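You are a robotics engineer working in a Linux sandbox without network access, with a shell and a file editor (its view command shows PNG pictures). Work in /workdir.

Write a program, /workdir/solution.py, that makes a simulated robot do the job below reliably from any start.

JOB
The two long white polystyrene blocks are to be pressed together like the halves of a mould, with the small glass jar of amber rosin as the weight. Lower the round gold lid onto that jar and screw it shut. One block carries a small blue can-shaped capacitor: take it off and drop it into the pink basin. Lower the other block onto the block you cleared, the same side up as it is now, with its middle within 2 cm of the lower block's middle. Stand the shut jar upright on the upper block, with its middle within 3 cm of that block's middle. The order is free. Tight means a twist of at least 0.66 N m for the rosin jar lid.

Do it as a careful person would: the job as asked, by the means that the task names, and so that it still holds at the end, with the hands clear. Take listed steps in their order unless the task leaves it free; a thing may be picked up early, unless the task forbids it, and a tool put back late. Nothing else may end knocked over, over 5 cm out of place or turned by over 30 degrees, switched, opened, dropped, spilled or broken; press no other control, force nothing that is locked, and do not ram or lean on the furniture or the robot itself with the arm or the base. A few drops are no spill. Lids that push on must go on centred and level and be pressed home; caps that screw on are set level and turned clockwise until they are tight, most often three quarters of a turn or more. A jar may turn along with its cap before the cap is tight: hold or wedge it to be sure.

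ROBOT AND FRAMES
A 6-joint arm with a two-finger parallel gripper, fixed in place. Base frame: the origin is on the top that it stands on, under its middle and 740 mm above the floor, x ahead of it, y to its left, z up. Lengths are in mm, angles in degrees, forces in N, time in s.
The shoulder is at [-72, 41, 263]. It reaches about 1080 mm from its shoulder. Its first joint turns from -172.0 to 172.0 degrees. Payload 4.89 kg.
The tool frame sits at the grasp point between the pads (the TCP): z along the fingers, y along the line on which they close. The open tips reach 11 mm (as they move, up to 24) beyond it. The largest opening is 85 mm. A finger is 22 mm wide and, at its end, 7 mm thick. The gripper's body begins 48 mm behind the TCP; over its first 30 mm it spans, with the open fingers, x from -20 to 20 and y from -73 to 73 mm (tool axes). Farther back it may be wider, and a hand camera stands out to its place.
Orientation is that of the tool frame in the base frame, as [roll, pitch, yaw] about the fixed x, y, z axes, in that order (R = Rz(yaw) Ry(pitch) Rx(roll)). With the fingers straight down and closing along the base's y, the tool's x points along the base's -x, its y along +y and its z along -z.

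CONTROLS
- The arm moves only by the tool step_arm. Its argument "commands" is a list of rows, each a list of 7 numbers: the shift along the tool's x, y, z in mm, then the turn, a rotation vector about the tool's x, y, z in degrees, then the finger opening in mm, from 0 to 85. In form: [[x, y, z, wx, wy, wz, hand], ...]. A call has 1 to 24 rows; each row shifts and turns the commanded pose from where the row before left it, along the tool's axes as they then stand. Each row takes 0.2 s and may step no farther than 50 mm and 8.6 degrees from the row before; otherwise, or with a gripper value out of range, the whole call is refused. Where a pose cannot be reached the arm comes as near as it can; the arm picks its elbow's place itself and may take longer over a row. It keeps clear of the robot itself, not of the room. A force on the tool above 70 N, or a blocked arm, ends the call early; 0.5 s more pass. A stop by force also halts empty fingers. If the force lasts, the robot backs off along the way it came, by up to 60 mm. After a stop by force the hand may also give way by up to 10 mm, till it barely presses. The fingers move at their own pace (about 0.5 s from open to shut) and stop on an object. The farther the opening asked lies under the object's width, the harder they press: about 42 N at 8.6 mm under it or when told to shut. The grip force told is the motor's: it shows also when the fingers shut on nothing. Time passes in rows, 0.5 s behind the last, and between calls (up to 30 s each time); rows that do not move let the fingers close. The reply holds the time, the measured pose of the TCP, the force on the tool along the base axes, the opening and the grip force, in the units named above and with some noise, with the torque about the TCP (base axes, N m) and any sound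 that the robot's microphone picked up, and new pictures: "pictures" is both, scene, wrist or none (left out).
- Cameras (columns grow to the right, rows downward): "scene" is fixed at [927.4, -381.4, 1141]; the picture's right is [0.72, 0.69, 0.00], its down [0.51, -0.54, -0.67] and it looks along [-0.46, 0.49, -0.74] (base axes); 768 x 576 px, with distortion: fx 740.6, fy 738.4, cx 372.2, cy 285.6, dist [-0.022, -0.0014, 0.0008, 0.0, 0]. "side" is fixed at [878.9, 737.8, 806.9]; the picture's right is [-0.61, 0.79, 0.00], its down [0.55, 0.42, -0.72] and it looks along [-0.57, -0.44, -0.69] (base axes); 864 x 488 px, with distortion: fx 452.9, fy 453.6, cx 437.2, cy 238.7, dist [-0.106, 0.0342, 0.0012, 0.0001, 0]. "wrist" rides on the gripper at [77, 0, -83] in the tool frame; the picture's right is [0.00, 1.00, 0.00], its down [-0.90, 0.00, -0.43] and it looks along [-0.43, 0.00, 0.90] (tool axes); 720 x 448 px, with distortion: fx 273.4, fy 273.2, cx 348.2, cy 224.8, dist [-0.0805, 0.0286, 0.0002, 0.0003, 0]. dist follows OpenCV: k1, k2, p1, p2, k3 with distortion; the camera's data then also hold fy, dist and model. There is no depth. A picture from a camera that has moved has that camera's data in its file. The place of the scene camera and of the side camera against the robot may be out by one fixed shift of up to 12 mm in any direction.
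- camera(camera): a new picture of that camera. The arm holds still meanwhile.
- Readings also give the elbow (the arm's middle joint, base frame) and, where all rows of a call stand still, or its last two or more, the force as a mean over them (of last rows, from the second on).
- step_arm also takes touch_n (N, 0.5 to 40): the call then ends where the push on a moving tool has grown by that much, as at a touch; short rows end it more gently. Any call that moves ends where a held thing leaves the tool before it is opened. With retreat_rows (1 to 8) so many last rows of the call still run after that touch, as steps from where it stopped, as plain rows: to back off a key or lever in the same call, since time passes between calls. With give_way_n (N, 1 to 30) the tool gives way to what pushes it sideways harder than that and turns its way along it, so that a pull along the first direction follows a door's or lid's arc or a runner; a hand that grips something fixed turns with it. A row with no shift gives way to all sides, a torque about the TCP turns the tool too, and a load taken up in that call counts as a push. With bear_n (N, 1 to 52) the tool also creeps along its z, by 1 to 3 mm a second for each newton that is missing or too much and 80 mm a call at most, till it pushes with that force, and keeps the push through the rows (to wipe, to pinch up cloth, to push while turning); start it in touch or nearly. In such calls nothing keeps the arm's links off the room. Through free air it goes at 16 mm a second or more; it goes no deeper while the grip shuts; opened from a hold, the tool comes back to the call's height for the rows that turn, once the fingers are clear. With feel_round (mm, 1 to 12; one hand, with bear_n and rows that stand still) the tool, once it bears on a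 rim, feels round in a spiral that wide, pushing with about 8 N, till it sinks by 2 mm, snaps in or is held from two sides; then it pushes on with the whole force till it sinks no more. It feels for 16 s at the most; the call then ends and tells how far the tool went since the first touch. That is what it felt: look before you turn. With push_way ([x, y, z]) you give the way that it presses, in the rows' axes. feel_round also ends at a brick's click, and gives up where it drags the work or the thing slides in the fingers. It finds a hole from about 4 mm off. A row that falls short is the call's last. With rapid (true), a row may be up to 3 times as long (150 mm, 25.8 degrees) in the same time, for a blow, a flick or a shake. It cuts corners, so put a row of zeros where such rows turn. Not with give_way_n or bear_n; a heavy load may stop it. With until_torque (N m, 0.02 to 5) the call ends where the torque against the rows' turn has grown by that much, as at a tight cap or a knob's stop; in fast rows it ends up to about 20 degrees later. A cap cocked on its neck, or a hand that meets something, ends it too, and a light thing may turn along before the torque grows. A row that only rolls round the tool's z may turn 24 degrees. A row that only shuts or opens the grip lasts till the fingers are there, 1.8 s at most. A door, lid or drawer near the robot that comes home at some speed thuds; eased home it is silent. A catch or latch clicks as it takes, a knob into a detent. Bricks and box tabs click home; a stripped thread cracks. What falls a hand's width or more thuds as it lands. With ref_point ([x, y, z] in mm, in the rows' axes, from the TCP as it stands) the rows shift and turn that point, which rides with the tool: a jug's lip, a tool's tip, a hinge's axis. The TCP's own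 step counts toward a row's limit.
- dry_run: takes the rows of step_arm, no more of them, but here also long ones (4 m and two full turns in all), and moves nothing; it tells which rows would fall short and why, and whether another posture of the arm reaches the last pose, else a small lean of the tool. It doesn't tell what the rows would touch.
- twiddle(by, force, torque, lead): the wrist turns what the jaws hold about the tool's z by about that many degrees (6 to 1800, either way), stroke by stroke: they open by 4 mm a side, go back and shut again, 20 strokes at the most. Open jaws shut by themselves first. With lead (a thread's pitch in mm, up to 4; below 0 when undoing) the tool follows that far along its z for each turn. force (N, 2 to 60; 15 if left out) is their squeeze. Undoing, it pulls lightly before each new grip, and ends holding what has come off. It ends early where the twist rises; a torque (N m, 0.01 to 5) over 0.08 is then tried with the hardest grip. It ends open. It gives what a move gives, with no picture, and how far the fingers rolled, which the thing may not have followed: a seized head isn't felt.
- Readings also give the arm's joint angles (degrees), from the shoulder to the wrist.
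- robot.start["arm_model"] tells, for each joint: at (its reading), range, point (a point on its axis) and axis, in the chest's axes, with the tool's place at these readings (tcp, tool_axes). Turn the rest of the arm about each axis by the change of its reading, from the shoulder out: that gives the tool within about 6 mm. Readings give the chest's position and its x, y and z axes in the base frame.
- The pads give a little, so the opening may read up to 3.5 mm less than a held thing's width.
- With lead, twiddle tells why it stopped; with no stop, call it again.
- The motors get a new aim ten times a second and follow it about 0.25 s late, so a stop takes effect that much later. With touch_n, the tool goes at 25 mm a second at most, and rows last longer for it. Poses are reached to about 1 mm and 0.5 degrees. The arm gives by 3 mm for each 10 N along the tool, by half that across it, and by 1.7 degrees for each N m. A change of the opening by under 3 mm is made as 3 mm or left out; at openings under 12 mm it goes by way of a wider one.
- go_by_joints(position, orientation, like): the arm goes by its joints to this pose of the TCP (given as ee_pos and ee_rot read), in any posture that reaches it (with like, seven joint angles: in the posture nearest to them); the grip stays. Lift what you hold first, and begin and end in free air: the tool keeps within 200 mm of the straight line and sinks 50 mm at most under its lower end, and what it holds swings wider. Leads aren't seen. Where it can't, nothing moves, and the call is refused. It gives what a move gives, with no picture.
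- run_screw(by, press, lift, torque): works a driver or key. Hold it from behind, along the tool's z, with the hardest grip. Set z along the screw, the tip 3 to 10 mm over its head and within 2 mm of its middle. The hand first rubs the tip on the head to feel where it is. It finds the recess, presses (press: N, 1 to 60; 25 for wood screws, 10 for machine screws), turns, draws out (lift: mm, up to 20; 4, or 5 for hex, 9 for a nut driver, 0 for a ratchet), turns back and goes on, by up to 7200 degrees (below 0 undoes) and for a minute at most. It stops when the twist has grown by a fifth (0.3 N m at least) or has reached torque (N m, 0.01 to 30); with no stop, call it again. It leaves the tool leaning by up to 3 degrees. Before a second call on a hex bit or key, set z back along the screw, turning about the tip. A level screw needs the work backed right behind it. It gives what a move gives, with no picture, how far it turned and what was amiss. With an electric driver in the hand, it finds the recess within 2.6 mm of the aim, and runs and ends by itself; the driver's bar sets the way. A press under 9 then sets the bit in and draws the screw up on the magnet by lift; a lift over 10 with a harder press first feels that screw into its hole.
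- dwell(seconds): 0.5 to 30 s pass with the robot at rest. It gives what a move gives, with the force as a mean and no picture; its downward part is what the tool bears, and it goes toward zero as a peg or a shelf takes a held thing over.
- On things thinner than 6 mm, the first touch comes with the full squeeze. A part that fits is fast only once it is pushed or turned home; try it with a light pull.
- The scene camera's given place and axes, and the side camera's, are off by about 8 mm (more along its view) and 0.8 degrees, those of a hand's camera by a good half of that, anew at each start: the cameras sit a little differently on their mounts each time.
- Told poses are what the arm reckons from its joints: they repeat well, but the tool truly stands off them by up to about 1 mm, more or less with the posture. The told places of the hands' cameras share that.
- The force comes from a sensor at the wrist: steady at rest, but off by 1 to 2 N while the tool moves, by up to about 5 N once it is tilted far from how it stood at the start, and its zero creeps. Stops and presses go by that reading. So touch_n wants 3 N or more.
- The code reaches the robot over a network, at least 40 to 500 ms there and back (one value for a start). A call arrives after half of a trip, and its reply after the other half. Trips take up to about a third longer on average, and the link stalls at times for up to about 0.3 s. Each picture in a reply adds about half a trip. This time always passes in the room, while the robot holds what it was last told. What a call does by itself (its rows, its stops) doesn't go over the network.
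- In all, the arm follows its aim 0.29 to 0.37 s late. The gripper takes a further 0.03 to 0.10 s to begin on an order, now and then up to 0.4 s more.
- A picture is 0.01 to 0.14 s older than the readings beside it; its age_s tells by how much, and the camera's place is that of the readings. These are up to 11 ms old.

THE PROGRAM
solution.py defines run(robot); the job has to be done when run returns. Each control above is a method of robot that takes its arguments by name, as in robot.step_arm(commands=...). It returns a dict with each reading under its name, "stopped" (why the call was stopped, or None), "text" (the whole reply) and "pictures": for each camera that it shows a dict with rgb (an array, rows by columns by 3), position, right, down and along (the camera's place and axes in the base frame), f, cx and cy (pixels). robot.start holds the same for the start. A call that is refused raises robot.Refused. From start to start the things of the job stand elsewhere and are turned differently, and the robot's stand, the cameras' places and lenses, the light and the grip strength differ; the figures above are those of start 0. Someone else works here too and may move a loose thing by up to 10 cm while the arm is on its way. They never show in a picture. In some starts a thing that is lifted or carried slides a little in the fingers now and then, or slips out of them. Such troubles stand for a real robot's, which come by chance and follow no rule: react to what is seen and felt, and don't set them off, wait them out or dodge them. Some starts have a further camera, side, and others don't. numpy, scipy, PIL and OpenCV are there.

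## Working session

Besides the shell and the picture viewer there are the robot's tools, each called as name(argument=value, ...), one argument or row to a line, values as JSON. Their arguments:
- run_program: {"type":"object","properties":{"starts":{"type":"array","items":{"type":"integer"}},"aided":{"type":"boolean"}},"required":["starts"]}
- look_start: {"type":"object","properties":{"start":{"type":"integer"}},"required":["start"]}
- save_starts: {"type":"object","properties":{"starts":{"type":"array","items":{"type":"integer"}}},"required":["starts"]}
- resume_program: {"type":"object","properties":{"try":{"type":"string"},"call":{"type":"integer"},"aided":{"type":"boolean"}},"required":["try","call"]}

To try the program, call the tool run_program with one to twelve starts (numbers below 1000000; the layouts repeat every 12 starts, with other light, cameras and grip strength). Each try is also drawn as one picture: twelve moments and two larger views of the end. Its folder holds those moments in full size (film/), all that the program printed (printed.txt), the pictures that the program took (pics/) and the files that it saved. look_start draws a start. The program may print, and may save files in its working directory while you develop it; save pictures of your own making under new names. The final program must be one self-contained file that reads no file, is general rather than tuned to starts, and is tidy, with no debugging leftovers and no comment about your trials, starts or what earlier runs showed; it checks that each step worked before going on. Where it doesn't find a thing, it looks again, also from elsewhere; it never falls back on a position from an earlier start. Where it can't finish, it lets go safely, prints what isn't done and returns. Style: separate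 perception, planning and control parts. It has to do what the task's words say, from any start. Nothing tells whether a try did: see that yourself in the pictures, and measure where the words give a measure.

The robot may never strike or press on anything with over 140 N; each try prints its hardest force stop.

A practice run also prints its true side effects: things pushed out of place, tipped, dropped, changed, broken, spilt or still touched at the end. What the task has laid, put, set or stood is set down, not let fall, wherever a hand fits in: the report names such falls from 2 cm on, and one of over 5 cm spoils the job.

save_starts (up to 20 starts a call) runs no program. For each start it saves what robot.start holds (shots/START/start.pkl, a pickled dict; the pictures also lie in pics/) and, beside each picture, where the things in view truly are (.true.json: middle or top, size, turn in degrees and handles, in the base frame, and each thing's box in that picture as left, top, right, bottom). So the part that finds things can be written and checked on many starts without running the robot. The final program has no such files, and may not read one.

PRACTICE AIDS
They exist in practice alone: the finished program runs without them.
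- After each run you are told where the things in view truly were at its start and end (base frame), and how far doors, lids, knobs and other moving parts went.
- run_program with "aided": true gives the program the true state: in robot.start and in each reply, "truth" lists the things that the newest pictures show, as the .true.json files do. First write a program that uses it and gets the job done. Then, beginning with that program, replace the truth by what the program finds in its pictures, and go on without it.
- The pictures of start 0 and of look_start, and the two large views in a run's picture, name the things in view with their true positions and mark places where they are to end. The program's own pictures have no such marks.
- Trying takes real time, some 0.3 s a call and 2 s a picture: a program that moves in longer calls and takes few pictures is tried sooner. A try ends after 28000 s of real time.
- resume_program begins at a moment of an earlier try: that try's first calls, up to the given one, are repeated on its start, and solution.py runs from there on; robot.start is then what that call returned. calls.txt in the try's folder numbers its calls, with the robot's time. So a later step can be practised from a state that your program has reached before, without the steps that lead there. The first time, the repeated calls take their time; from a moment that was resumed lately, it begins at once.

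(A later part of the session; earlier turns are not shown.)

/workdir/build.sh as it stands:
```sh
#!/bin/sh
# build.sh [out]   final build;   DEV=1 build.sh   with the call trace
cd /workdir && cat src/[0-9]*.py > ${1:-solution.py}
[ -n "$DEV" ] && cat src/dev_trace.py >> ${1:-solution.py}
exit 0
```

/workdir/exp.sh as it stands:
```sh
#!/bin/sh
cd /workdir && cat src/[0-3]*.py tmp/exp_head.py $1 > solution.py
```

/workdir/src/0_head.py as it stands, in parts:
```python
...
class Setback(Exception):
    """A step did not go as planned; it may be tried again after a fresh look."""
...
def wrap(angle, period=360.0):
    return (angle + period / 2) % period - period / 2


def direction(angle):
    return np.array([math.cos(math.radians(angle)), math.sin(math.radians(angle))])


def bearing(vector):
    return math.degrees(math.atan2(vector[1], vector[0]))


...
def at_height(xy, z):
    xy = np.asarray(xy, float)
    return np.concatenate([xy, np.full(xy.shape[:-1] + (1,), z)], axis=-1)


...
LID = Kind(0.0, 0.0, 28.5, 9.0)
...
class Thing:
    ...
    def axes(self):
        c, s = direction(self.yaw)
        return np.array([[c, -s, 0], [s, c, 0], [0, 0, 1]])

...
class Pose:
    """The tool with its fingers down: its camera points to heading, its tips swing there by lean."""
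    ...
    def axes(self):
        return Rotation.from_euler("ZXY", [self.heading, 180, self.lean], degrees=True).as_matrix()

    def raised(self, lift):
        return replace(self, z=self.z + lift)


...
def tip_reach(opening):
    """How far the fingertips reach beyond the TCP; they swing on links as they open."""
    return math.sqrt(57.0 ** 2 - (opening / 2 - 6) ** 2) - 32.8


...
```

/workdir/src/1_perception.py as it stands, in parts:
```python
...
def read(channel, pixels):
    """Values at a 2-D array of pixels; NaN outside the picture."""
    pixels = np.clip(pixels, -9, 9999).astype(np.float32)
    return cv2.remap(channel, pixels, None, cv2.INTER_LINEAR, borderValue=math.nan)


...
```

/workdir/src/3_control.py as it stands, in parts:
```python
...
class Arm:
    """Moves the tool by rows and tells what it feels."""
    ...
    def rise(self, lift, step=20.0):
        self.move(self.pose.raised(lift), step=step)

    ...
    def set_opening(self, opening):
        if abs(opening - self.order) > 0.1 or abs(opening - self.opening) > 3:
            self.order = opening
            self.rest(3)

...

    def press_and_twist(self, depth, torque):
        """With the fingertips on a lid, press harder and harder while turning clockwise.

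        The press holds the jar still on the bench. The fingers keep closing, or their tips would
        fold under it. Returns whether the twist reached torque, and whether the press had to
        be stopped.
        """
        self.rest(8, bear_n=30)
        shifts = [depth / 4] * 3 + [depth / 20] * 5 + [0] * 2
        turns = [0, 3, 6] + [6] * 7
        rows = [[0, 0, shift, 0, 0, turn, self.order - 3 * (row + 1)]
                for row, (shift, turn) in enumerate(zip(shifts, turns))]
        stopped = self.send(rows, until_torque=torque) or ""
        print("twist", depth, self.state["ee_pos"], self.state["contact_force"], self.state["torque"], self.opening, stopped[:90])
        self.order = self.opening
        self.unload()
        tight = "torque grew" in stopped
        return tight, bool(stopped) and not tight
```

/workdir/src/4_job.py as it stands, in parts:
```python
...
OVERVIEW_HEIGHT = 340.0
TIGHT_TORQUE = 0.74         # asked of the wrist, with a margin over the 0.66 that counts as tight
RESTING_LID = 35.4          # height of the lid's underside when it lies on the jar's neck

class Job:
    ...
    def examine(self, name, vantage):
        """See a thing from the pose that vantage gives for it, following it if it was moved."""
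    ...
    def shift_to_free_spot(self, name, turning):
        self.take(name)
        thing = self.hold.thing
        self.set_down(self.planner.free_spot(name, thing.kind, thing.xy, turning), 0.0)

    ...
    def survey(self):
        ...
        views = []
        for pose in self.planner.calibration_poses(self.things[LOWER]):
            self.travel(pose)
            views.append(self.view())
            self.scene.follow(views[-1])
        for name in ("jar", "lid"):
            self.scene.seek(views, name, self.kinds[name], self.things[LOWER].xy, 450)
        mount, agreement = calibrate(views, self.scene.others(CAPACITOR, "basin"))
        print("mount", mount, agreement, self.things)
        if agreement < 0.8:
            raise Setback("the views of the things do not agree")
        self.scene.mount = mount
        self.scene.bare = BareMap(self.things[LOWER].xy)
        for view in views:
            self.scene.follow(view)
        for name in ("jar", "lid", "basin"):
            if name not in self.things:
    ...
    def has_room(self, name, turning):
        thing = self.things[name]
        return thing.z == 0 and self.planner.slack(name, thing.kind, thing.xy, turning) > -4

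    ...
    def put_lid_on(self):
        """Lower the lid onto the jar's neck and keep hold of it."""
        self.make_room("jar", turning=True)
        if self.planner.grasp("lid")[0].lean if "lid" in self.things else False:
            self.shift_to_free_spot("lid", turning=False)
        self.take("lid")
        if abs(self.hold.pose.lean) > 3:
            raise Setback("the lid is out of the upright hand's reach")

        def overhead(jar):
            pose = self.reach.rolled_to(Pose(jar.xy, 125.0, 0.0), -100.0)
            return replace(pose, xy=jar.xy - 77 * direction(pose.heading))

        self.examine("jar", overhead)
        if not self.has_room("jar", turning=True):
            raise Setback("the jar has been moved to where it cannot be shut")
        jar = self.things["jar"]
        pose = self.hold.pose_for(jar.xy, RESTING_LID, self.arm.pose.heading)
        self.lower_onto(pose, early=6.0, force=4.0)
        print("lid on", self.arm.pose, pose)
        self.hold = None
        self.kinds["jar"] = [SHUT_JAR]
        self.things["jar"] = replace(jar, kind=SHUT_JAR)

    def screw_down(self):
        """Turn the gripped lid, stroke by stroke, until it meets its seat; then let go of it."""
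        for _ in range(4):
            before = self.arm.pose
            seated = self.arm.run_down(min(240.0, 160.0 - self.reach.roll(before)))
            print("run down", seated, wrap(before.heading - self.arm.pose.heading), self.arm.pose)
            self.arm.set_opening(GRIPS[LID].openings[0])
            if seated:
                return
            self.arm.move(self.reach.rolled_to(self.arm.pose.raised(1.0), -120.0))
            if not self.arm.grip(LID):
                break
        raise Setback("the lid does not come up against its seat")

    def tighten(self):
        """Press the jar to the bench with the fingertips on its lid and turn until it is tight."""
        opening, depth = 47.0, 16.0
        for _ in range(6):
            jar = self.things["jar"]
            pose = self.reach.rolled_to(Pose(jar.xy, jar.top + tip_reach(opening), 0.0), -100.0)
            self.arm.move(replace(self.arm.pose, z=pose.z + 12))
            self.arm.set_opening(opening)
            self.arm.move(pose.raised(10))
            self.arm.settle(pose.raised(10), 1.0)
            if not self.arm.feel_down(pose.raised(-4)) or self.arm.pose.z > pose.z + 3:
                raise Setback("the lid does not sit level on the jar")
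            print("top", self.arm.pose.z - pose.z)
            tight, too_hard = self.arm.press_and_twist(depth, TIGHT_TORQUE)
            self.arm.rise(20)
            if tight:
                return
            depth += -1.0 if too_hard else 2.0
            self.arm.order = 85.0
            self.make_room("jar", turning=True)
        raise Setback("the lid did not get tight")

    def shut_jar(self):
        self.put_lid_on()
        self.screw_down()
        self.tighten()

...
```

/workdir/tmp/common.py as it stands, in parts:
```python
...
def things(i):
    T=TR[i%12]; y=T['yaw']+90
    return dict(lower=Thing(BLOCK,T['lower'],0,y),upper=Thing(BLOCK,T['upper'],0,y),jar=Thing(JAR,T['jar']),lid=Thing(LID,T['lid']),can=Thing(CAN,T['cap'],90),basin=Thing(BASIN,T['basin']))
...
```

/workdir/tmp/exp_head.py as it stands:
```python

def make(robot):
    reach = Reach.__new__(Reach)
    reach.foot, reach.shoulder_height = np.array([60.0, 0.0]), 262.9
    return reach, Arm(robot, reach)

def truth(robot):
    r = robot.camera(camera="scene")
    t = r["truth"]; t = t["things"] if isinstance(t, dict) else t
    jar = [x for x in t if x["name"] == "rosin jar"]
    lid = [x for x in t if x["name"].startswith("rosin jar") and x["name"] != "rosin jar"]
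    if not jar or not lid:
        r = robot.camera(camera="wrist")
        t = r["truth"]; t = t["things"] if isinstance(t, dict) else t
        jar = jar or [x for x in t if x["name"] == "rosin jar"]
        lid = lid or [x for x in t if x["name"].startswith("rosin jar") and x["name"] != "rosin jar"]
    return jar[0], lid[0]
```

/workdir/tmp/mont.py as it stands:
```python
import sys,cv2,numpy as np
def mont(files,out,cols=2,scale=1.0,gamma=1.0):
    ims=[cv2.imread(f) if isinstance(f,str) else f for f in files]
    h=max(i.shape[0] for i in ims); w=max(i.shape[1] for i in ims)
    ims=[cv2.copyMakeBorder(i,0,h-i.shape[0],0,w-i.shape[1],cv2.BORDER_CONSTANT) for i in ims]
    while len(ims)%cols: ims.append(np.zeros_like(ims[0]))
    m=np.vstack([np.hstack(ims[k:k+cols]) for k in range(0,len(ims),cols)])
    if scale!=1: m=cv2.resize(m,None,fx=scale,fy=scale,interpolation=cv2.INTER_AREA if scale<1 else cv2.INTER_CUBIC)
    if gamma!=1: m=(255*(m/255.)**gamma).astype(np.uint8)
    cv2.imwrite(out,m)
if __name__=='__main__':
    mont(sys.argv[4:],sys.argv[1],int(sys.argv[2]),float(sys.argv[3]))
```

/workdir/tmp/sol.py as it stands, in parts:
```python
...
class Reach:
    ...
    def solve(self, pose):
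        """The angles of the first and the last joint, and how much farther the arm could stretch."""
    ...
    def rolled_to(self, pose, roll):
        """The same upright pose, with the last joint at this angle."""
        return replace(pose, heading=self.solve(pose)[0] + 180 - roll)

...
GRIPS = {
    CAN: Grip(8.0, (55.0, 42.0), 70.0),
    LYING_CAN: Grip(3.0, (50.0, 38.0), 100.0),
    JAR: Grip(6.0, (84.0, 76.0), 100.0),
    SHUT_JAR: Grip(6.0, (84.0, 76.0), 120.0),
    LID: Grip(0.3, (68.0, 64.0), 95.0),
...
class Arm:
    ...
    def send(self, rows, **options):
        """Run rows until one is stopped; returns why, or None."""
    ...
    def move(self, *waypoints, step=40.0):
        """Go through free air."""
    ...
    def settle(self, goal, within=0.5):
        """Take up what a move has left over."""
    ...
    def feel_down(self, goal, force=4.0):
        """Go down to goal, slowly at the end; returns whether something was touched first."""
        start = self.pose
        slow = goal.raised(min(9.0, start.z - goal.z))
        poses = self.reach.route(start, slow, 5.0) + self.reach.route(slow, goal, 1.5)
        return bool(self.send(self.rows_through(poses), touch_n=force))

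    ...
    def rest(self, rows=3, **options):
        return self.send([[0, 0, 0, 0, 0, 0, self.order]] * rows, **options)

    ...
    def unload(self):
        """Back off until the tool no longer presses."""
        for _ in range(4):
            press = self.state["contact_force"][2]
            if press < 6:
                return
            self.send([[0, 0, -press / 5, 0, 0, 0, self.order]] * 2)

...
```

```bash
cd /workdir && cat > tmp/exp2.py <<'E'

def show(tag, arm):
    s = arm.state
    print(tag, s["ee_pos"], s["ee_rot"][:2], "F", s["contact_force"], "T", s["torque"], s["opening"], s["grasp_force"], (s["stopped"] or "")[8:45])

def run(robot):
    reach, arm = make(robot)
    jar, lid = truth(robot)
    print(lid)
    xy = np.array(lid["centre"][:2])
    opening = 47.0
    pose = reach.rolled_to(Pose(xy, 43.5 + tip_reach(opening), 0.0), -140.0)
    arm.order = opening
    arm.move(pose.raised(8))
    arm.settle(pose.raised(8), 1.0)
    arm.feel_down(pose.raised(-4))
    arm.rest(3)
    show("touch", arm)
    inward = at_height(direction(bearing(reach.foot - xy)), 0)
    def push(dz, side=np.zeros(3), tilt=np.zeros(3)):
        n = max(1, math.ceil(abs(dz) / 6))
        arm.order = min(arm.order, arm.opening - 3.5) if arm.state["grasp_force"] < 17 else arm.order
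        row = [*((arm.axes.T @ (inward * 0.25 * dz + side) + [0, 0, dz]) / n), *(arm.axes.T @ tilt / n), arm.order]
        arm.send([row] * n + [[0] * 6 + [arm.order]] * 2)
    arm.send([[*(arm.axes.T @ inward * 0.25 * 6 + [0, 0, 6]), 0, 0, 0, opening]] * 2)
    show("pre", arm)
    for target in (52, 63, 66, 66, 66):
        F = np.array(arm.state["contact_force"])
        push((target - F[2]) / 2.2, at_height(F[:2] * 0.3, 0))
        show(f"to {target}", arm)
    for torque in (0.80, 0.78, 0.76, 0.74, 0.72, 0.70, 0.68):
        st = arm.send([[0, 0, 0, 0, 0, 8, arm.order]] * 3 + [[0] * 6 + [arm.order]] * 2, until_torque=torque)
        show(f"turn {torque}", arm)
        if st:
            break
        F = np.array(arm.state["contact_force"])
        push((66 - F[2]) / 2.2, at_height(F[:2] * 0.3, 0))
        show("adj", arm)
    arm.order = arm.opening + 4
    arm.unload()
    arm.send([[0, 0, -20, 0, 0, 0, arm.order]])
    j2, l2 = truth(robot)
    print("rel", round(wrap(l2["yaw"] - j2["yaw"])), np.array(j2["centre"][:2]) - jar["centre"][:2], l2)
E
./exp.sh tmp/exp2.py
```

```text
(no output)
```

resume_program(
  try="016_start4",
  call=57,
  aided=true,
)

```text
start 4: the program crashed; ended at 149 s after 24 calls; force stops 0; side effects: rosin jar/cap is still touched; picture: runs/019_start4/film.png
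truly, at the start (base frame, mm): rosin jar middle [469.0, 533.0, 21.0], turned -53.0 degrees; dead capacitor middle [368.0, 368.0, 108.0], turned -135.0 degrees; scrap basin middle [392.0, -24.0, 52.0], turned -135.0 degrees; polystyrene packing block middle [276.0, 286.0, 45.0], turned -135.0 degrees; polystyrene packing block middle [368.0, 368.0, 45.0], turned -135.0 degrees
truly, at the end (base frame, mm): rosin jar middle [462.0, 517.0, 20.0], turned -175.0 degrees; dead capacitor middle [362.0, -38.0, 22.0], turned 107.0 degrees; scrap basin middle [392.0, -24.0, 52.0], turned -135.0 degrees; polystyrene packing block middle [276.0, 286.0, 45.0], turned -135.0 degrees; polystyrene packing block middle [368.0, 368.0, 45.0], turned -135.0 degrees; rosin jar lid middle [462.0, 517.0, 39.0], turned 112.0 degrees; memory stick middle [483.0, 250.0, 35.0], turned -135.0 degrees; usb hub middle [463.0, 230.0, 9.0], turned -135.0 degrees; reversing camera lead middle [747.0, 347.0, 4.0]; up arrow key middle [788.0, 369.0, 14.0], slid to -0.0 (shut 0.0, open 1.0); enter key middle [798.0, 381.0, 14.0], slid to -0.0 (shut 0.0, open 1.0); slash key middle [789.0, 360.0, 14.0], slid to -0.0 (shut 0.0, open 1.0); forward arrow key middle [799.0, 371.0, 14.0], slid to -0.0 (shut 0.0, open 1.0); close bracket key middle [791.0, 350.0, 14.0], slid to -0.0 (shut 0.0, open 1.0); quote key middle [800.0, 362.0, 14.0], slid to -0.0 (shut 0.0, open 1.0); equals key middle [793.0, 341.0, 14.0], slid to -0.0 (shut 0.0, open 1.0)
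truly, parts that move: up arrow key slides from 0 (shut) to 1 (open) mm: -0 at the start, -0 to -0 on the way, -0 at the end; enter key slides from 0 (shut) to 1 (open) mm: -0 at the start, -0 to -0 on the way, -0 at the end; slash key slides from 0 (shut) to 1 (open) mm: -0 at the start, -0 to -0 on the way, -0 at the end; forward arrow key slides from 0 (shut) to 1 (open) mm: -0 at the start, -0 to -0 on the way, -0 at the end; close bracket key slides from 0 (shut) to 1 (open) mm: -0 at the start, -0 to -0 on the way, -0 at the end; quote key slides from 0 (shut) to 1 (open) mm: -0 at the start, -0 to -0 on the way, -0 at the end; back arrow key slides from 0 (shut) to 1 (open) mm: -0 at the start, -0 to -0 on the way, -0 at the end; equals key slides from 0 (shut) to 1 (open) mm: -0 at the start, -0 to -0 on the way, -0 at the end
F [-0.5, -0.7, 67.0] T [0.68, 0.23, 0.0] 52.0 25.8 
turn 0.8 [468.8, 535.6, 59.2] [-176.4, -0.1] F [-0.5, 14.3, 58.7] T [0.97, -0.33, 0.13] 53.6 27.2 
adj [465.6, 529.6, 32.9] [-179.4, 0.1] F [3.5, -0.5, 12.2] T [-0.01, 0.07, 0.03] 70.4 6.5 
turn 0.78 [463.9, 530.2, 30.1] [-179.7, 0.3] F [-1.3, -0.8, 9.9] T [0.01, -0.02, 0.07] 71.2 3.8 
adj [462.8, 528.5, 17.0] [-179.5, 0.4] F [1.6, 6.1, 33.5] T [-0.25, 0.2, -0.02] 87.2 1.2 
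turn 0.76 [462.0, 526.3, 16.4] [-179.5, 0.7] F [-0.3, -3.2, 36.9] T [0.01, 0.15, 0.11] 88.0 0.8 
adj [462.0, 526.3, 16.1] [-179.2, 0.8] F [-0.2, 2.2, 61.5] T [-0.25, 0.3, 0.01] 88.0 1.0 
turn 0.74 [461.8, 524.9, 16.2] [-179.4, 1.2] F [-3.7, -3.4, 62.6] T [-0.02, 0.25, 0.21] 88.0 0.9 
adj [461.7, 524.9, 16.2] [-179.4, 1.2] F [1.8, 0.7, 65.0] T [-0.14, 0.3, 0.05] 88.0 1.0 
turn 0.72 [461.2, 524.2, 16.2] [-179.6, 1.3] F [-2.3, -0.4, 66.0] T [-0.09, 0.09, 0.21] 88.0 1.1 
adj [461.2, 524.3, 16.2] [-179.6, 1.3] F [-0.7, -2.1, 66.0] T [-0.07, 0.11, 0.04] 88.0 0.8 
turn 0.7 [461.1, 524.5, 16.2] [-179.9, 1.3] F [0.8, -0.1, 64.6] T [-0.2, -0.05, 0.25] 88.0 0.9 
adj [461.1, 524.5, 16.2] [-179.9, 1.3] F [0.4, 0.0, 65.1] T [-0.21, -0.09, 0.06] 88.0 0.7 
turn 0.68 [461.9, 524.8, 19.5] [179.7, 1.3] F [-2.3, -0.6, 9.0] T [-0.04, -0.09, -0.07] 86.8 3.1 in row 4: the torque grew by the amou
Traceback (most recent call last):
  File "solution.py", line 874, in send
    self.state = self.robot.step_arm(commands=commands, **options)
                 ~~~~~~~~~~~~~~~~~~~^^^^^^^^^^^^^^^^^^^^^^^^^^^^^^
Refused: 89.0 is not a number from 0 to 85

The above exception was the direct cause of the following exception:

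Traceback (most recent call last):
  File "solution.py", line 1024, in run
    arm.unload()
    ~~~~~~~~~~^^
  File "solution.py", line 946, in unload
    self.send([[0, 0, -press / 5, 0, 0, 0, self.order]] * 2)
    ~~~~~~~~~^^^^^^^^^^^^^^^^^^^^^^^^^^^^^^^^^^^^^^^^^^^^^^^
  File "solution.py", line 876, in send
    raise Setback(f"a move was refused: {refusal}") from refusal
<run_path>.Setback: a move was refused: 89.0 is not a number from 0 to 85
```

```bash
cd /workdir && head -9 runs/019_start4/printed.txt
```

```text
{'name': 'rosin jar lid', 'centre': [470.0, 534.0, 39.0], 'size': [57.0, 57.0, 9.0], 'yaw': -112.0, 'tilt': 0, 'foot_top_z': [34.0, 43.0]}
touch [470.1, 534.1, 64.8] [-179.8, 0.2] F [-0.4, 0.0, 0.7] T [-0.02, -0.06, 0.01] 46.8 0.3 
pre [470.4, 532.9, 63.3] [-179.4, -0.2] F [-1.5, -1.5, 21.6] T [-0.09, 0.0, 0.01] 49.2 6.0 
to 52 [470.1, 532.2, 62.7] [-179.0, -0.7] F [-1.1, -1.2, 49.6] T [0.08, 0.05, 0.0] 48.8 16.9 
to 63 [470.2, 531.5, 62.4] [-178.3, -0.9] F [-1.3, -0.6, 60.7] T [0.3, 0.17, 0.0] 50.0 21.2 
to 66 [470.2, 531.8, 61.6] [-178.2, -0.7] F [0.1, -1.7, 65.2] T [0.26, 0.17, 0.0] 52.0 25.4 
to 66 [470.1, 531.1, 61.6] [-177.7, -0.7] F [-0.1, 0.2, 63.4] T [0.5, 0.17, -0.01] 51.6 23.4 
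to 66 [470.1, 531.0, 61.4] [-177.6, -0.7] F [-0.5, -0.7, 67.0] T [0.68, 0.23, 0.0] 52.0 25.8 
turn 0.8 [468.8, 535.6, 59.2] [-176.4, -0.1] F [-0.5, 14.3, 58.7] T [0.97, -0.33, 0.13] 53.6 27.2 
```

```bash
cd /workdir && cat > tmp/exp3.py <<'E'

def stroke(arm, reach, xy, roll, comp, tilt, target, torque, turns=(0, 0, 10, 10, 10), orders=(41, 41, 41, 38, 38)):
    opening = 47.0
    pose = reach.rolled_to(Pose(xy, 43.5 + tip_reach(opening), 0.0), roll)
    arm.order = opening
    arm.move(pose.raised(8))
    arm.settle(pose.raised(8), 0.7)
    arm.feel_down(pose.raised(-4))
    swing = reach.solve(pose)[0]
    out, side = at_height(direction(swing), 0), at_height(direction(swing + 90), 0)
    def rows(dzs, turns, orders, axes):
        res = []
        for dz, turn, o in zip(dzs, turns, orders):
            w = axes.T @ (side * tilt * dz + [0, 0, -turn])
            res.append([*(axes.T @ (-out * comp * dz + [0, 0, -dz])), *w, o])
            axes = axes @ Rotation.from_rotvec(w, degrees=True).as_matrix()
        return res
    arm.send(rows([8, 7, 7, 0, 0], [0] * 5, [47, 44, 44, 44, 44], arm.axes))
    s = arm.state
    f0 = s["contact_force"][2]
    loc = lambda v: (round(float(np.dot(v, out)), 2), round(float(np.dot(v, side)), 2))
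    text = f"F0={f0} lat0={loc(s['contact_force'])} M0={loc(s['torque'])} o0={s['opening']}"
    dz = (target - f0) / (f0 / 22 * 1.25)
    h0 = arm.pose.heading
    stopped = arm.send(rows([dz / 2, dz / 2] + [0] * (len(turns) - 2), turns, orders, arm.axes), until_torque=torque, rapid=True) or ""
    s = arm.state
    text += f" dz={dz:.1f} F={s['contact_force'][2]} lat={loc(s['contact_force'])} M={loc(s['torque'])} T={s['torque'][2]} o={s['opening']} tilt={np.round(np.degrees(loc(arm.axes[:, 2] * 100)) / 100, 1)} {stopped[8:30]}"
    arm.order = min(85, arm.opening + 4)
    arm.unload()
    arm.send([[0, 0, -20, 0, 0, 0, arm.order]]) and arm.send([[0, 0, -15, 0, 0, 0, arm.order]])
    return text

def run(robot):
    reach, arm = make(robot)
    jar, lid = truth(robot)
    for roll in (-105, -15):
        for comp, tilt in ((0.1, 0), (0.25, 0), (0.1, 0.04), (0.25, 0.04), (0.1, 0.08), (0.25, 0.08)):
            out = stroke(arm, reach, np.array(lid["centre"][:2]), roll, comp, tilt, 65, 0.9)
            j2, l2 = truth(robot)
            print(roll, comp, tilt, out, "| lid", round(wrap(lid["yaw"] - l2["yaw"])), "rel", round(wrap(l2["yaw"] - j2["yaw"])), np.array(j2["centre"][:2]) - jar["centre"][:2])
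            jar, lid = j2, l2
E
./exp.sh tmp/exp3.py
```

```text
(no output)
```

resume_program(
  try="016_start4",
  call=57,
  aided=true,
)

```text
start 4: the program ran to its end; ended at 273 s after 106 calls; force stops 0; side effects: none; picture: runs/020_start4/film.png
truly, at the start (base frame, mm): rosin jar middle [469.0, 533.0, 21.0], turned -53.0 degrees; dead capacitor middle [368.0, 368.0, 108.0], turned -135.0 degrees; scrap basin middle [392.0, -24.0, 52.0], turned -135.0 degrees; polystyrene packing block middle [276.0, 286.0, 45.0], turned -135.0 degrees; polystyrene packing block middle [368.0, 368.0, 45.0], turned -135.0 degrees
truly, at the end (base frame, mm): rosin jar middle [449.0, 510.0, 21.0], turned -30.0 degrees; dead capacitor middle [362.0, -38.0, 22.0], turned 107.0 degrees; scrap basin middle [392.0, -24.0, 52.0], turned -135.0 degrees; polystyrene packing block middle [276.0, 286.0, 45.0], turned -135.0 degrees; polystyrene packing block middle [368.0, 368.0, 45.0], turned -135.0 degrees; rosin jar lid middle [449.0, 510.0, 39.0], turned -103.0 degrees; memory stick middle [483.0, 250.0, 35.0], turned -135.0 degrees; usb hub middle [463.0, 230.0, 9.0], turned -135.0 degrees; reversing camera lead middle [747.0, 347.0, 4.0]; up arrow key middle [788.0, 369.0, 14.0], slid to -0.0 (shut 0.0, open 1.0); enter key middle [798.0, 381.0, 14.0], slid to -0.0 (shut 0.0, open 1.0); slash key middle [789.0, 360.0, 14.0], slid to -0.0 (shut 0.0, open 1.0); forward arrow key middle [799.0, 371.0, 14.0], slid to -0.0 (shut 0.0, open 1.0); close bracket key middle [791.0, 350.0, 14.0], slid to -0.0 (shut 0.0, open 1.0); quote key middle [800.0, 362.0, 14.0], slid to -0.0 (shut 0.0, open 1.0); equals key middle [793.0, 341.0, 14.0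], slid to -0.0 (shut 0.0, open 1.0)
truly, parts that move: up arrow key slides from 0 (shut) to 1 (open) mm: -0 at the start, -0 to -0 on the way, -0 at the end; enter key slides from 0 (shut) to 1 (open) mm: -0 at the start, -0 to -0 on the way, -0 at the end; slash key slides from 0 (shut) to 1 (open) mm: -0 at the start, -0 to -0 on the way, -0 at the end; forward arrow key slides from 0 (shut) to 1 (open) mm: -0 at the start, -0 to -0 on the way, -0 at the end; close bracket key slides from 0 (shut) to 1 (open) mm: -0 at the start, -0 to -0 on the way, -0 at the end; quote key slides from 0 (shut) to 1 (open) mm: -0 at the start, -0 to -0 on the way, -0 at the end; back arrow key slides from 0 (shut) to 1 (open) mm: -0 at the start, -0 to -0 on the way, -0 at the end; equals key slides from 0 (shut) to 1 (open) mm: -0 at the start, -0 to -0 on the way, -0 at the end
-105 0.1 0 F0=42.4 lat0=(-4.83, -0.83) M0=(-0.09, 0.33) o0=48.0 dz=9.4 F=64.3 lat=(-4.49, 0.33) M=(-0.08, 0.27) T=0.61 o=42.8 tilt=[0.5 0.1]  | lid 29 rel -73 [ 1. -1.]
-105 0.25 0 F0=43.0 lat0=(-4.51, -0.32) M0=(-0.07, 0.13) o0=48.0 dz=9.0 F=63.2 lat=(-0.1, -0.57) M=(-0.15, -0.1) T=0.35 o=42.0 tilt=[ 1.8 -0.3]  | lid 30 rel -73 [ 0. -1.]
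-105 0.1 0.04 F0=43.1 lat0=(-3.68, -0.12) M0=(-0.19, 0.39) o0=49.2 dz=8.9 F=64.4 lat=(-1.12, -1.14) M=(-0.2, 0.17) T=0.19 o=39.2 tilt=[0.5 0.1]  | lid 29 rel -73 [ 1. -1.]
-105 0.25 0.04 F0=44.3 lat0=(-1.31, 0.47) M0=(-0.04, 0.03) o0=43.2 dz=8.2 F=62.3 lat=(-2.19, -2.08) M=(-0.05, 0.08) T=0.61 o=42.8 tilt=[-0.1 -0.1]  | lid 29 rel -73 [-2. -3.]
-105 0.1 0.08 F0=43.4 lat0=(-0.62, 3.43) M0=(-0.18, -0.01) o0=48.0 dz=8.8 F=63.3 lat=(-1.04, -1.21) M=(-0.26, 0.42) T=0.6 o=42.4 tilt=[-1.3  0.4]  | lid 29 rel -73 [-1. -1.]
-105 0.25 0.08 F0=41.9 lat0=(0.84, 2.05) M0=(-0.17, -0.12) o0=48.0 dz=9.7 F=64.0 lat=(1.81, -1.42) M=(-0.11, 0.18) T=0.59 o=41.6 tilt=[-0.9  0.5]  | lid 29 rel -72 [-1. -2.]
-15 0.1 0 F0=44.4 lat0=(-5.76, 1.11) M0=(0.16, 0.32) o0=48.4 dz=8.2 F=62.8 lat=(-1.94, -1.5) M=(-0.09, 0.31) T=0.35 o=39.2 tilt=[ 0.7 -0.5]  | lid 30 rel -73 [-1. -2.]
-15 0.25 0 F0=41.1 lat0=(4.15, 4.09) M0=(-0.12, 0.13) o0=44.8 dz=10.2 F=66.6 lat=(1.56, -3.57) M=(-0.44, 0.4) T=0.62 o=42.4 tilt=[ 0.8 -1.2]  | lid 29 rel -72 [-6. -3.]
-15 0.1 0.04 F0=43.2 lat0=(-4.39, 1.79) M0=(-0.05, 0.11) o0=48.0 dz=8.9 F=63.0 lat=(-2.82, -0.22) M=(0.13, 0.09) T=0.62 o=42.0 tilt=[0.4 0.6]  | lid 30 rel -73 [-2. -2.]
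-15 0.25 0.04 F0=42.3 lat0=(2.21, 0.74) M0=(-0.11, 0.13) o0=48.0 dz=9.4 F=64.8 lat=(1.5, -1.02) M=(-0.34, 0.34) T=0.58 o=42.0 tilt=[ 0.6 -0.4]  | lid 29 rel -73 [-4. -4.]
-15 0.1 0.08 F0=44.8 lat0=(-5.37, -1.2) M0=(-0.06, -0.0) o0=47.6 dz=7.9 F=61.9 lat=(-0.53, 4.14) M=(0.1, -0.25) T=0.63 o=41.6 tilt=[-0.3  1.2]  | lid 29 rel -73 [-2. -1.]
-15 0.25 0.08 F0=46.8 lat0=(0.39, 2.3) M0=(-0.1, -0.04) o0=44.0 dz=6.8 F=59.1 lat=(1.88, 2.34) M=(-0.24, -0.15) T=0.55 o=42.8 tilt=[-0.3  0.3]  | lid 29 rel -73 [-4. -3.]
```

```bash
cd /workdir && python - <<'E'
s=open('tmp/exp3.py').read()
s=s[:s.index('def run(robot)')]
s=s.replace('text = f"F0={f0} lat0={loc(s[\'contact_force\'])} M0={loc(s[\'torque\'])} o0={s[\'opening\']}"','text = f"F0={f0} o0={s[\'opening\']}"')
s=s.replace("[47, 44, 44, 44, 44]","[47, 43, 43, 43, 43]")
s+='''def run(robot):
    reach, arm = make(robot)
    jar, lid = truth(robot)
    for turns, orders in (((0, 0, 10, 10, 10), (39, 39, 39, 39, 39)), ((0, 0, 20, 20, 20, 20), (39, 39, 39, 39, 39, 39))):
        for torque in (0.70, 0.72, 0.74, 0.74, 0.76, 0.76, 0.78):
            out = stroke(arm, reach, np.array(lid["centre"][:2]), -60, 0.14, 0.045, 68, torque, turns, orders)
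            j2, l2 = truth(robot)
            print(turns[2], torque, out, "| lid", round(wrap(lid["yaw"] - l2["yaw"])), "rel", round(wrap(l2["yaw"] - j2["yaw"])), np.array(j2["centre"][:2]) - jar["centre"][:2])
            jar, lid = j2, l2
'''
open('tmp/exp4.py','w').write(s)
E
./exp.sh tmp/exp4.py
```

```text
(no output)
```

resume_program(
  try="016_start4",
  call=57,
  aided=true,
)

```text
start 4: the program ran to its end; ended at 310 s after 124 calls; force stops 1, the hardest at 77 N; side effects: none; picture: runs/021_start4/film.png
truly, at the start (base frame, mm): rosin jar middle [469.0, 533.0, 21.0], turned -53.0 degrees; dead capacitor middle [368.0, 368.0, 108.0], turned -135.0 degrees; scrap basin middle [392.0, -24.0, 52.0], turned -135.0 degrees; polystyrene packing block middle [276.0, 286.0, 45.0], turned -135.0 degrees; polystyrene packing block middle [368.0, 368.0, 45.0], turned -135.0 degrees
truly, at the end (base frame, mm): rosin jar middle [447.0, 499.0, 21.0], turned -53.0 degrees; dead capacitor middle [362.0, -38.0, 22.0], turned 107.0 degrees; scrap basin middle [392.0, -24.0, 52.0], turned -135.0 degrees; polystyrene packing block middle [276.0, 286.0, 45.0], turned -135.0 degrees; polystyrene packing block middle [368.0, 368.0, 45.0], turned -135.0 degrees; rosin jar lid middle [447.0, 499.0, 39.0], turned -129.0 degrees; memory stick middle [483.0, 250.0, 35.0], turned -135.0 degrees; usb hub middle [463.0, 230.0, 9.0], turned -135.0 degrees; reversing camera lead middle [747.0, 347.0, 4.0]; up arrow key middle [788.0, 369.0, 14.0], slid to -0.0 (shut 0.0, open 1.0); slash key middle [789.0, 360.0, 14.0], slid to -0.0 (shut 0.0, open 1.0); enter key middle [798.0, 381.0, 14.0], slid to -0.0 (shut 0.0, open 1.0); forward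 arrow key middle [799.0, 371.0, 14.0], slid to -0.0 (shut 0.0, open 1.0); close bracket key middle [791.0, 350.0, 14.0], slid to -0.0 (shut 0.0, open 1.0); quote key middle [800.0, 362.0, 14.0], slid to -0.0 (shut 0.0, open 1.0); equals key middle [793.0, 341.0, 14.0], slid to -0.0 (shut 0.0, open 1.0)
truly, parts that move: up arrow key slides from 0 (shut) to 1 (open) mm: -0 at the start, -0 to -0 on the way, -0 at the end; enter key slides from 0 (shut) to 1 (open) mm: -0 at the start, -0 to -0 on the way, -0 at the end; slash key slides from 0 (shut) to 1 (open) mm: -0 at the start, -0 to -0 on the way, -0 at the end; forward arrow key slides from 0 (shut) to 1 (open) mm: -0 at the start, -0 to -0 on the way, -0 at the end; close bracket key slides from 0 (shut) to 1 (open) mm: -0 at the start, -0 to -0 on the way, -0 at the end; quote key slides from 0 (shut) to 1 (open) mm: -0 at the start, -0 to -0 on the way, -0 at the end; back arrow key slides from 0 (shut) to 1 (open) mm: -0 at the start, -0 to -0 on the way, -0 at the end; equals key slides from 0 (shut) to 1 (open) mm: -0 at the start, -0 to -0 on the way, -0 at the end
10 0.7 F0=42.7 o0=47.2 dz=10.4 F=63.6 lat=(-1.88, -1.55) M=(-0.1, -0.02) T=0.37 o=44.4 tilt=[0.1 0.2]  | lid 26 rel -73 [-1. -2.]
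10 0.72 F0=44.7 o0=44.8 dz=9.2 F=64.2 lat=(0.34, 1.16) M=(-0.09, -0.04) T=0.63 o=44.4 tilt=[ 0.1 -0. ]  | lid 32 rel -73 [-4. -2.]
10 0.74 F0=42.1 o0=47.2 dz=10.8 F=3.5 lat=(-0.39, 0.47) M=(-0.09, -0.07) T=-0.03 o=40.0 tilt=[-0.4  0. ] in row 4: the force on | lid 8 rel -76 [-2.  1.]
10 0.74 F0=44.0 o0=46.8 dz=9.6 F=62.4 lat=(0.12, 0.29) M=(-0.31, 0.1) T=0.39 o=45.6 tilt=[ 0.4 -0.1]  | lid 28 rel -76 [-1. -2.]
10 0.76 F0=46.9 o0=44.0 dz=7.9 F=62.9 lat=(-1.83, 0.8) M=(-0.23, -0.0) T=0.6 o=43.2 tilt=[0.1 0.1]  | lid 30 rel -76 [-1. -3.]
10 0.76 F0=46.7 o0=44.4 dz=8.0 F=62.5 lat=(1.54, 1.31) M=(-0.24, 0.05) T=0.6 o=44.0 tilt=[0.2 0.4]  | lid 30 rel -76 [-3. -2.]
10 0.78 F0=45.0 o0=46.4 dz=9.0 F=65.2 lat=(-2.12, -2.13) M=(-0.13, 0.25) T=0.66 o=41.2 tilt=[0.2 0.4]  | lid 30 rel -76 [ 1. -4.]
20 0.7 F0=45.5 o0=43.6 dz=8.7 F=63.4 lat=(-3.45, -0.33) M=(0.11, 0.04) T=0.72 o=42.8 tilt=[0.5 0.9]  | lid 79 rel -76 [-1. -3.]
20 0.72 F0=44.7 o0=46.8 dz=9.2 F=64.7 lat=(-4.05, 0.97) M=(0.3, -0.09) T=0.67 o=43.6 tilt=[0.4 1.4]  | lid 78 rel -76 [-2. -3.]
20 0.74 F0=49.1 o0=38.8 dz=6.8 F=61.6 lat=(-4.31, 2.5) M=(0.35, 0.02) T=0.63 o=42.8 tilt=[0.4 1. ]  | lid 79 rel -76 [-2. -5.]
20 0.74 F0=43.9 o0=47.2 dz=9.7 F=66.1 lat=(-3.9, -0.89) M=(0.35, 0.03) T=0.64 o=42.8 tilt=[0.7 1.4]  | lid 79 rel -76 [-1. -3.]
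20 0.76 F0=49.5 o0=42.4 dz=6.6 F=61.1 lat=(0.68, -1.36) M=(-0.3, 0.27) T=0.32 o=41.2 tilt=[0.7 0.1]  | lid 80 rel -76 [-2. -1.]
20 0.76 F0=46.4 o0=45.2 dz=8.2 F=64.5 lat=(-0.56, -0.97) M=(-0.39, 0.22) T=0.64 o=41.6 tilt=[0.6 0.2]  | lid 80 rel -77 [-3. -2.]
20 0.78 F0=46.7 o0=45.6 dz=8.0 F=65.0 lat=(-2.27, 0.87) M=(0.18, 0.03) T=0.64 o=41.6 tilt=[0.5 1. ]  | lid 78 rel -76 [-1. -4.]
```

```bash
cd /workdir
python - <<'E'
p='src/3_control.py'; s=open(p).read()
s=s[:s.index('    def press_and_twist')]
s+='''    def press_and_twist(self, depth, torque):
        """With the fingertips on a lid, press it by aiming depth mm lower, turn it and lift off.

        The press holds the jar still on the bench. It bends the arm outwards and splays the
        fingers, so the rows lean against both; and it is brief, or the tips would creep off.
        Returns why the turn was stopped, if it was, and the press at its end.
        """
        swing = self.reach.solve(self.pose)[0]
        outward, across = (self.axes.T @ at_height(direction(swing + a), 0) for a in (0, 90))
        ramp = depth / 4 * np.concatenate([[0, 0, 1] - 0.1 * outward, 0.04 * across])
        rows = [[*ramp, self.order - closing] for closing in (0, 4, 4, 8)]
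        rows += [[0, 0, 0, 0, 0, turn, self.order - 8] for turn in (6, 12, 12, 12)]
        stopped = self.send(rows, until_torque=torque) or ""
        press = self.state["contact_force"][2]
        print("twist", round(depth, 1), self.state["contact_force"], self.state["torque"], self.opening, stopped[:50])
        back = np.array([0, 0, -4, 0, 0, 0]) - (0 if stopped else 2 * ramp * [0, 0, 1, 0, 0, 0])
        self.send([[*back, self.order - 8], [*back, self.order], [0, 0, -10, 0, 0, 0, self.order]])
        self.unload()
        return stopped, press
'''
open(p,'w').write(s)

p='src/4_job.py'; s=open(p).read()
a=s.index('    def tighten(self)'); b=s.index('    def shut_jar(self)')
s=s[:a]+'''    def twist_lid(self, depth, torque):
        """Set the fingertips on the lid for one stroke; see Arm.press_and_twist."""
        def on_lid(jar):
            return self.reach.rolled_to(Pose(jar.xy, jar.top + tip_reach(TIP_OPENING), 0.0), -30.0)

        for _ in range(3):
            self.arm.order = 85.0
            self.examine("jar", lambda jar: on_lid(jar).raised(80))
            if self.has_room("jar", turning=True):
                break
            self.shift_to_free_spot("jar", turning=True)
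        pose = on_lid(self.things["jar"])
        self.arm.order = TIP_OPENING
        self.arm.move(pose.raised(10), step=25.0)
        self.arm.settle(pose.raised(10), 0.8)
        if not self.arm.feel_down(pose.raised(-4)) or self.arm.pose.z > pose.z + 3:
            raise Setback("the lid does not sit level on the jar")
        print("top", round(self.arm.pose.z - pose.z, 1))
        return self.arm.press_and_twist(depth, torque)

    def tighten(self):
        """Twist the lid under a press just short of the arm's limit, then prove the torque."""
        depth, pressed_home = 20.0, False
        for _ in range(10):
            stopped, press = self.twist_lid(depth, TIGHT_TORQUE if pressed_home else 1.0)
            if "torque grew" in stopped:
                return
            if stopped:
                depth -= 1.5
            elif press > 20:
                pressed_home |= press > FULL_PRESS - 2.5
                depth = min(depth * FULL_PRESS / press, 1.7 * depth, 42.0)
        raise Setback("the lid did not get tight")

'''+s[b:]
s=s.replace('''TIGHT_TORQUE = 0.74         # asked of the wrist, with a margin over the 0.66 that counts as tight
''','''TIGHT_TORQUE = 0.67
FULL_PRESS = 66.5           # on the lid; the jar then bears some 0.75 N m before it turns along
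TIP_OPENING = 45.0          # puts the fingertips just inside the lid's edge
''')
s=s.replace('''        print("mount", mount, agreement, self.things)''','''        print("mount", np.round(mount, 2), round(agreement, 2), list(self.things))''')
s=s.replace('''        print("lid on", self.arm.pose, pose)''','''        print("lid on", np.round(self.arm.pose.point - pose.point, 1))''')
s=s.replace('''wrap(before.heading - self.arm.pose.heading), self.arm.pose)''','''round(wrap(before.heading - self.arm.pose.heading)), self.arm.pose.z)''')
s=s.replace('''            self.arm.set_opening(GRIPS[LID].openings[0])
            if seated:
                return
''','''            self.arm.set_opening(GRIPS[LID].openings[0])
            if seated:
                self.arm.rise(30)
                return
''')
open(p,'w').write(s)
E
DEV=1 ./build.sh
cat > tmp/tr.py <<'E'
"""compact trace: tr.py run [from [to]]"""
import sys,re,glob
d=glob.glob(f'/workdir/runs/{sys.argv[1]}*')[0]
a=int(sys.argv[2]) if len(sys.argv)>2 else 1; b=int(sys.argv[3]) if len(sys.argv)>3 else 9999
last={}
for l in open(d+'/trace.txt'):
    n=int(l.split()[0]); head,rest=l.rstrip().split(': ',1)
    names=head.split()[-1].split('>')
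    if rest.startswith(('wrist','scene','side')):
        cam=rest.split()[0]; items=rest[len(cam)+1:].split('; '); ch=[]
        for it in items:
            if it and it not in last: ch.append(it.replace('.0','').replace('polystyre','B').replace('dead capa','C').replace('rosin jar','J').replace('scrap bas','S')); last[it]=1
        rest=cam+' '+'; '.join(ch)
    else:
        rest=re.sub(r"stopped in row (\d+): the ",r"STOP\1 ",rest).replace(', ',',').replace("'",'')[:175]
    if a<=n<=b: print(n,'>'.join(names[1:][-3:]),rest)
E
```

```text
(no output)
```

run_program(
  starts=[4],
  aided=true,
)

```text
start 4: the program ran to its end; ended at 164 s after 99 calls; force stops 0; side effects: none; picture: runs/022_start4/film.png
truly, at the start (base frame, mm): rosin jar middle [469.0, 533.0, 21.0], turned -53.0 degrees; dead capacitor middle [368.0, 368.0, 108.0], turned -135.0 degrees; scrap basin middle [392.0, -24.0, 52.0], turned -135.0 degrees; polystyrene packing block middle [276.0, 286.0, 45.0], turned -135.0 degrees; polystyrene packing block middle [368.0, 368.0, 45.0], turned -135.0 degrees
truly, at the end (base frame, mm): rosin jar middle [469.0, 533.0, 21.0], turned -56.0 degrees; dead capacitor middle [362.0, -37.0, 22.0], turned 107.0 degrees; scrap basin middle [392.0, -24.0, 52.0], turned -135.0 degrees; polystyrene packing block middle [276.0, 286.0, 45.0], turned -135.0 degrees; polystyrene packing block middle [368.0, 368.0, 45.0], turned -135.0 degrees; rosin jar lid middle [473.0, 532.0, 43.0], turned -30.0 degrees; memory stick middle [483.0, 250.0, 35.0], turned -135.0 degrees; usb hub middle [463.0, 230.0, 9.0], turned -135.0 degrees; reversing camera lead middle [747.0, 347.0, 4.0]; up arrow key middle [788.0, 369.0, 14.0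], slid to -0.0 (shut 0.0, open 1.0); enter key middle [798.0, 381.0, 14.0], slid to -0.0 (shut 0.0, open 1.0); slash key middle [789.0, 360.0, 14.0], slid to -0.0 (shut 0.0, open 1.0); forward arrow key middle [799.0, 371.0, 14.0], slid to -0.0 (shut 0.0, open 1.0); close bracket key middle [791.0, 350.0, 14.0], slid to -0.0 (shut 0.0, open 1.0)
truly, parts that move: up arrow key slides from 0 (shut) to 1 (open) mm: -0 at the start, -0 to -0 on the way, -0 at the end; slash key slides from 0 (shut) to 1 (open) mm: -0 at the start, -0 to -0 on the way, -0 at the end; close bracket key slides from 0 (shut) to 1 (open) mm: -0 at the start, -0 to -0 on the way, -0 at the end; enter key slides from 0 (shut) to 1 (open) mm: -0 at the start, -0 to -0 on the way, -0 at the end; equals key slides from 0 (shut) to 1 (open) mm: -0 at the start, -0 to -0 on the way, -0 at the end; lamp switch slides from 0 (shut) to 12 (open) mm: 12 at the start, 12 to 12 on the way, 12 at the end; forward arrow key slides from 0 (shut) to 1 (open) mm: -0 at the start, -0 to -0 on the way, -0 at the end; quote key slides from 0 (shut) to 1 (open) mm: -0 at the start, -0 to -0 on the way, -0 at the end
mount [-0.98  0.22  9.04  0.06 -0.08 -0.2 ] 0.95 ['lower block', 'upper block', 'capacitor', 'jar', 'lid']
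litter 3744.0 4104.0
lid on [-0.3 -0.2  5.5]
run down True 7 60.1
shut_jar: the lid does not sit level on the jar
shut_jar: the lid is nowhere to be seen
shut_jar: there is no room to grip the lid
shut_jar: there is no room to grip the lid
Not done: screwing the lid tight on the jar; stacking the blocks; standing the jar on the blocks.
```

```bash
cd /workdir && python tmp/tr.py 022 40 62; python tmp/tr.py 016 41 52 | grep -v rest; ls runs/022_start4/pics | tail -12; python tmp/mont.py tmp/m.png 2 1 runs/016_start4/pics/049_wrist.png runs/022_start4/pics/0{49,50}_wrist.png 2>&1 | tail -1
```

```text
40 examine>travel>move t=73.8 n=18  p=[473.5,532.8,211.7] r=[-179.9,0.1,-139.5] F=[-0.2,0.2,0.0] Tz=-0.01 o=85.2/0.0
41 examine_from_above>examine>view wrist 
42 examine>travel>move t=77.0 n=4  p=[580.1,511.5,114.8] r=[179.8,0.1,-149.8] F=[-0.5,0.0,0.0] Tz=0.0 o=85.2/0.1
43 take>examine>view wrist 
44 take>travel>move t=78.8 n=2  p=[582.0,509.7,53.5] r=[-179.7,0.0,-149.8] F=[-0.5,-0.7,-0.1] Tz=0.01 o=68.4/0.1
45 take>reach_round_lid>feel_down t=82.2 n=13 {touch_n: 4.0} p=[580.7,509.9,16.8] r=[179.9,-0.2,-150.3] F=[-0.5,0.0,1.2] Tz=0.01 o=68.4/0.3 STOP13 force on the tool changed b
46 reach_round_lid>rise>move t=83.3 n=1  p=[580.6,509.7,19.8] r=[179.8,-0.2,-150.3] F=[-0.3,-0.2,-0.4] Tz=0.0 o=68.4/0.0
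47 grip>set_opening>rest t=85.6 n=3  p=[580.7,509.7,19.8] r=[179.9,-0.2,-150.3] F=[-0.6,-0.2,0.0] Tz=0.0 o=56.8/40.4
48 examine>travel>move t=89.8 n=17  p=[409.6,581.8,124.5] r=[-180.0,0.0,-38.8] F=[0.3,0.3,0.4] Tz=0.01 o=56.8/40.3
49 put_lid_on>examine>view wrist J [410, 581, 109] y-24 t0
50 lower_onto>travel>move t=92.2 n=5  p=[469.6,533.7,68.4] r=[179.9,-0.3,-38.8] F=[-0.8,0.4,0.1] Tz=0.01 o=56.8/40.1
51 lower_onto>settle>move t=93.3 n=1  p=[469.4,533.5,69.4] r=[179.9,-0.3,-38.8] F=[-0.3,0.4,0.0] Tz=0.01 o=56.8/40.3
52 put_lid_on>lower_onto>feel_down t=94.9 n=8 {touch_n: 4.0} p=[469.3,533.5,60.7] r=[179.9,-0.3,-38.8] F=[-0.1,0.3,0.9] Tz=0.0 o=56.8/40.0 STOP4 force on the tool changed by
53 screw_down>run_down>rest t=96.6 n=4 {bear_n: 25} p=[470.0,534.0,59.8] r=[179.4,-0.2,-38.9] F=[-4.0,-3.7,23.8] Tz=-0.04 o=56.8/40.1
54 screw_down>run_down t=97.8 n=24 {bear_n: 25,until_torque: 0.17} p=[472.2,532.9,60.1] r=[179.5,-0.4,-45.8] F=[-0.1,0.2,0.6] Tz=0.01 o=56.8/40.6 STOP3 torque grew by the amount as
55 screw_down>set_opening>rest t=99.5 n=3  p=[472.2,532.8,60.0] r=[179.5,-0.4,-45.8] F=[-0.2,0.1,0.1] Tz=0.01 o=67.6/0.1
56 screw_down>rise>move t=100.8 n=2  p=[471.8,532.8,89.7] r=[-179.9,-0.3,-45.8] F=[0.0,0.2,-0.2] Tz=0.0 o=68.0/0.1
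57 examine>travel>move t=103.5 n=9  p=[469.6,534.1,144.9] r=[-179.9,0.0,-109.1] F=[0.0,0.0,-0.8] Tz=0.0 o=85.2/0.0
58 twist_lid>examine>view wrist J [469, 533, 21] y-56 t0; J [473, 532, 43] y-31 t10
59 tighten>twist_lid>move t=105.4 n=3  p=[473.6,535.1,74.8] r=[-179.9,0.0,-109.0] F=[-0.3,0.4,0.2] Tz=0.01 o=45.2/0.0
60 tighten>twist_lid>feel_down t=106.8 n=7 {touch_n: 4.0} p=[474.6,536.3,71.5] r=[180.0,0.0,-108.9] F=[-0.1,-0.3,1.0] Tz=0.01 o=45.2/0.1 STOP3 force on the tool changed by
61 move t=108.7 n=5  p=[474.9,535.4,270.4] r=[179.7,0.1,-108.9] F=[-0.3,-0.4,-0.6] Tz=-0.01 o=45.2/0.1
62 examine>travel>move t=110.4 n=4  p=[474.2,535.4,213.3] r=[-179.8,-0.3,-139.5] F=[-0.4,0.1,0.4] Tz=0.01 o=45.2/0.1
41 examine_from_above>examine>view wrist 
42 examine>travel>move t=74.8 n=4  p=[581.3,508.8,114.5] r=[-180.0,-0.3,-150.2] F=[-0.1,0.2,0.3] Tz=0.0 o=85.2/0.0
43 take>examine>view wrist 
44 take>travel>move t=76.6 n=2  p=[581.7,510.3,53.6] r=[179.9,0.2,-150.2] F=[0.2,0.5,0.7] Tz=0.0 o=68.4/0.0
45 take>reach_round_lid>feel_down t=80.1 n=13 {touch_n: 4.0} p=[580.9,510.1,16.7] r=[180.0,-0.2,-149.7] F=[-0.4,0.0,0.8] Tz=0.01 o=68.4/0.2 STOP13 force on the tool changed b
46 reach_round_lid>rise>move t=81.1 n=1  p=[581.0,510.1,19.9] r=[-179.9,-0.2,-149.7] F=[-0.1,0.3,-0.4] Tz=0.0 o=68.4/0.1
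48 examine>travel>move t=87.1 n=17  p=[409.6,581.8,123.6] r=[-179.9,-0.4,-39.2] F=[0.2,0.5,-0.3] Tz=-0.02 o=56.8/41.0
49 put_lid_on>examine>view wrist J [411, 581, 108] y-25 t0
50 lower_onto>travel>move t=89.5 n=5  p=[468.9,533.9,69.0] r=[-179.9,0.0,-39.2] F=[0.0,-0.1,0.9] Tz=0.01 o=56.8/40.5
51 put_lid_on>lower_onto>feel_down t=91.9 n=8 {touch_n: 4.0} p=[469.0,534.1,55.1] r=[-180.0,-0.4,-39.2] F=[-0.3,-0.5,1.0] Tz=0.01 o=56.8/39.9 STOP8 force on the tool changed by
109_wrist.json
109_wrist.png
111_wrist.json
111_wrist.png
113_wrist.json
113_wrist.png
116_wrist.json
116_wrist.png
118_wrist.json
118_wrist.png
120_wrist.json
120_wrist.png
AttributeError: 'NoneType' object has no attribute 'shape'
```

```bash
cd /workdir && cat > tmp/exp5.py <<'E'

def run(robot):
    reach, arm = make(robot)
    arm.order = 48.0
    base = replace(arm.pose, xy=np.array([469.0, 533.5]), z=63.5, lean=0.0)
    jar, lid = truth(robot)
    print(jar["centre"], lid["centre"], arm.pose)
    for dy in (2, 1, 0, -1, -2):
        line = []
        for dx in (-2, -1, 0, 1, 2):
            pose = replace(base, xy=base.xy + [dx, dy])
            arm.move(pose, step=5)
            arm.settle(pose, 0.4)
            rows = [[0, 0, 1.0, 0, 0, 0, arm.order]] * 6
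            st = arm.send(rows, touch_n=3.0)
            p = arm.pose
            line.append(f"({p.xy[0]-469:4.1f},{p.xy[1]-533.5:4.1f}){'X' if st else ' '}{p.z:4.1f}")
            arm.move(replace(p, z=63.5), step=5)
        print("  ".join(line), truth(robot)[0]["centre"])
E
./exp.sh tmp/exp5.py
```

```text
(no output)
```

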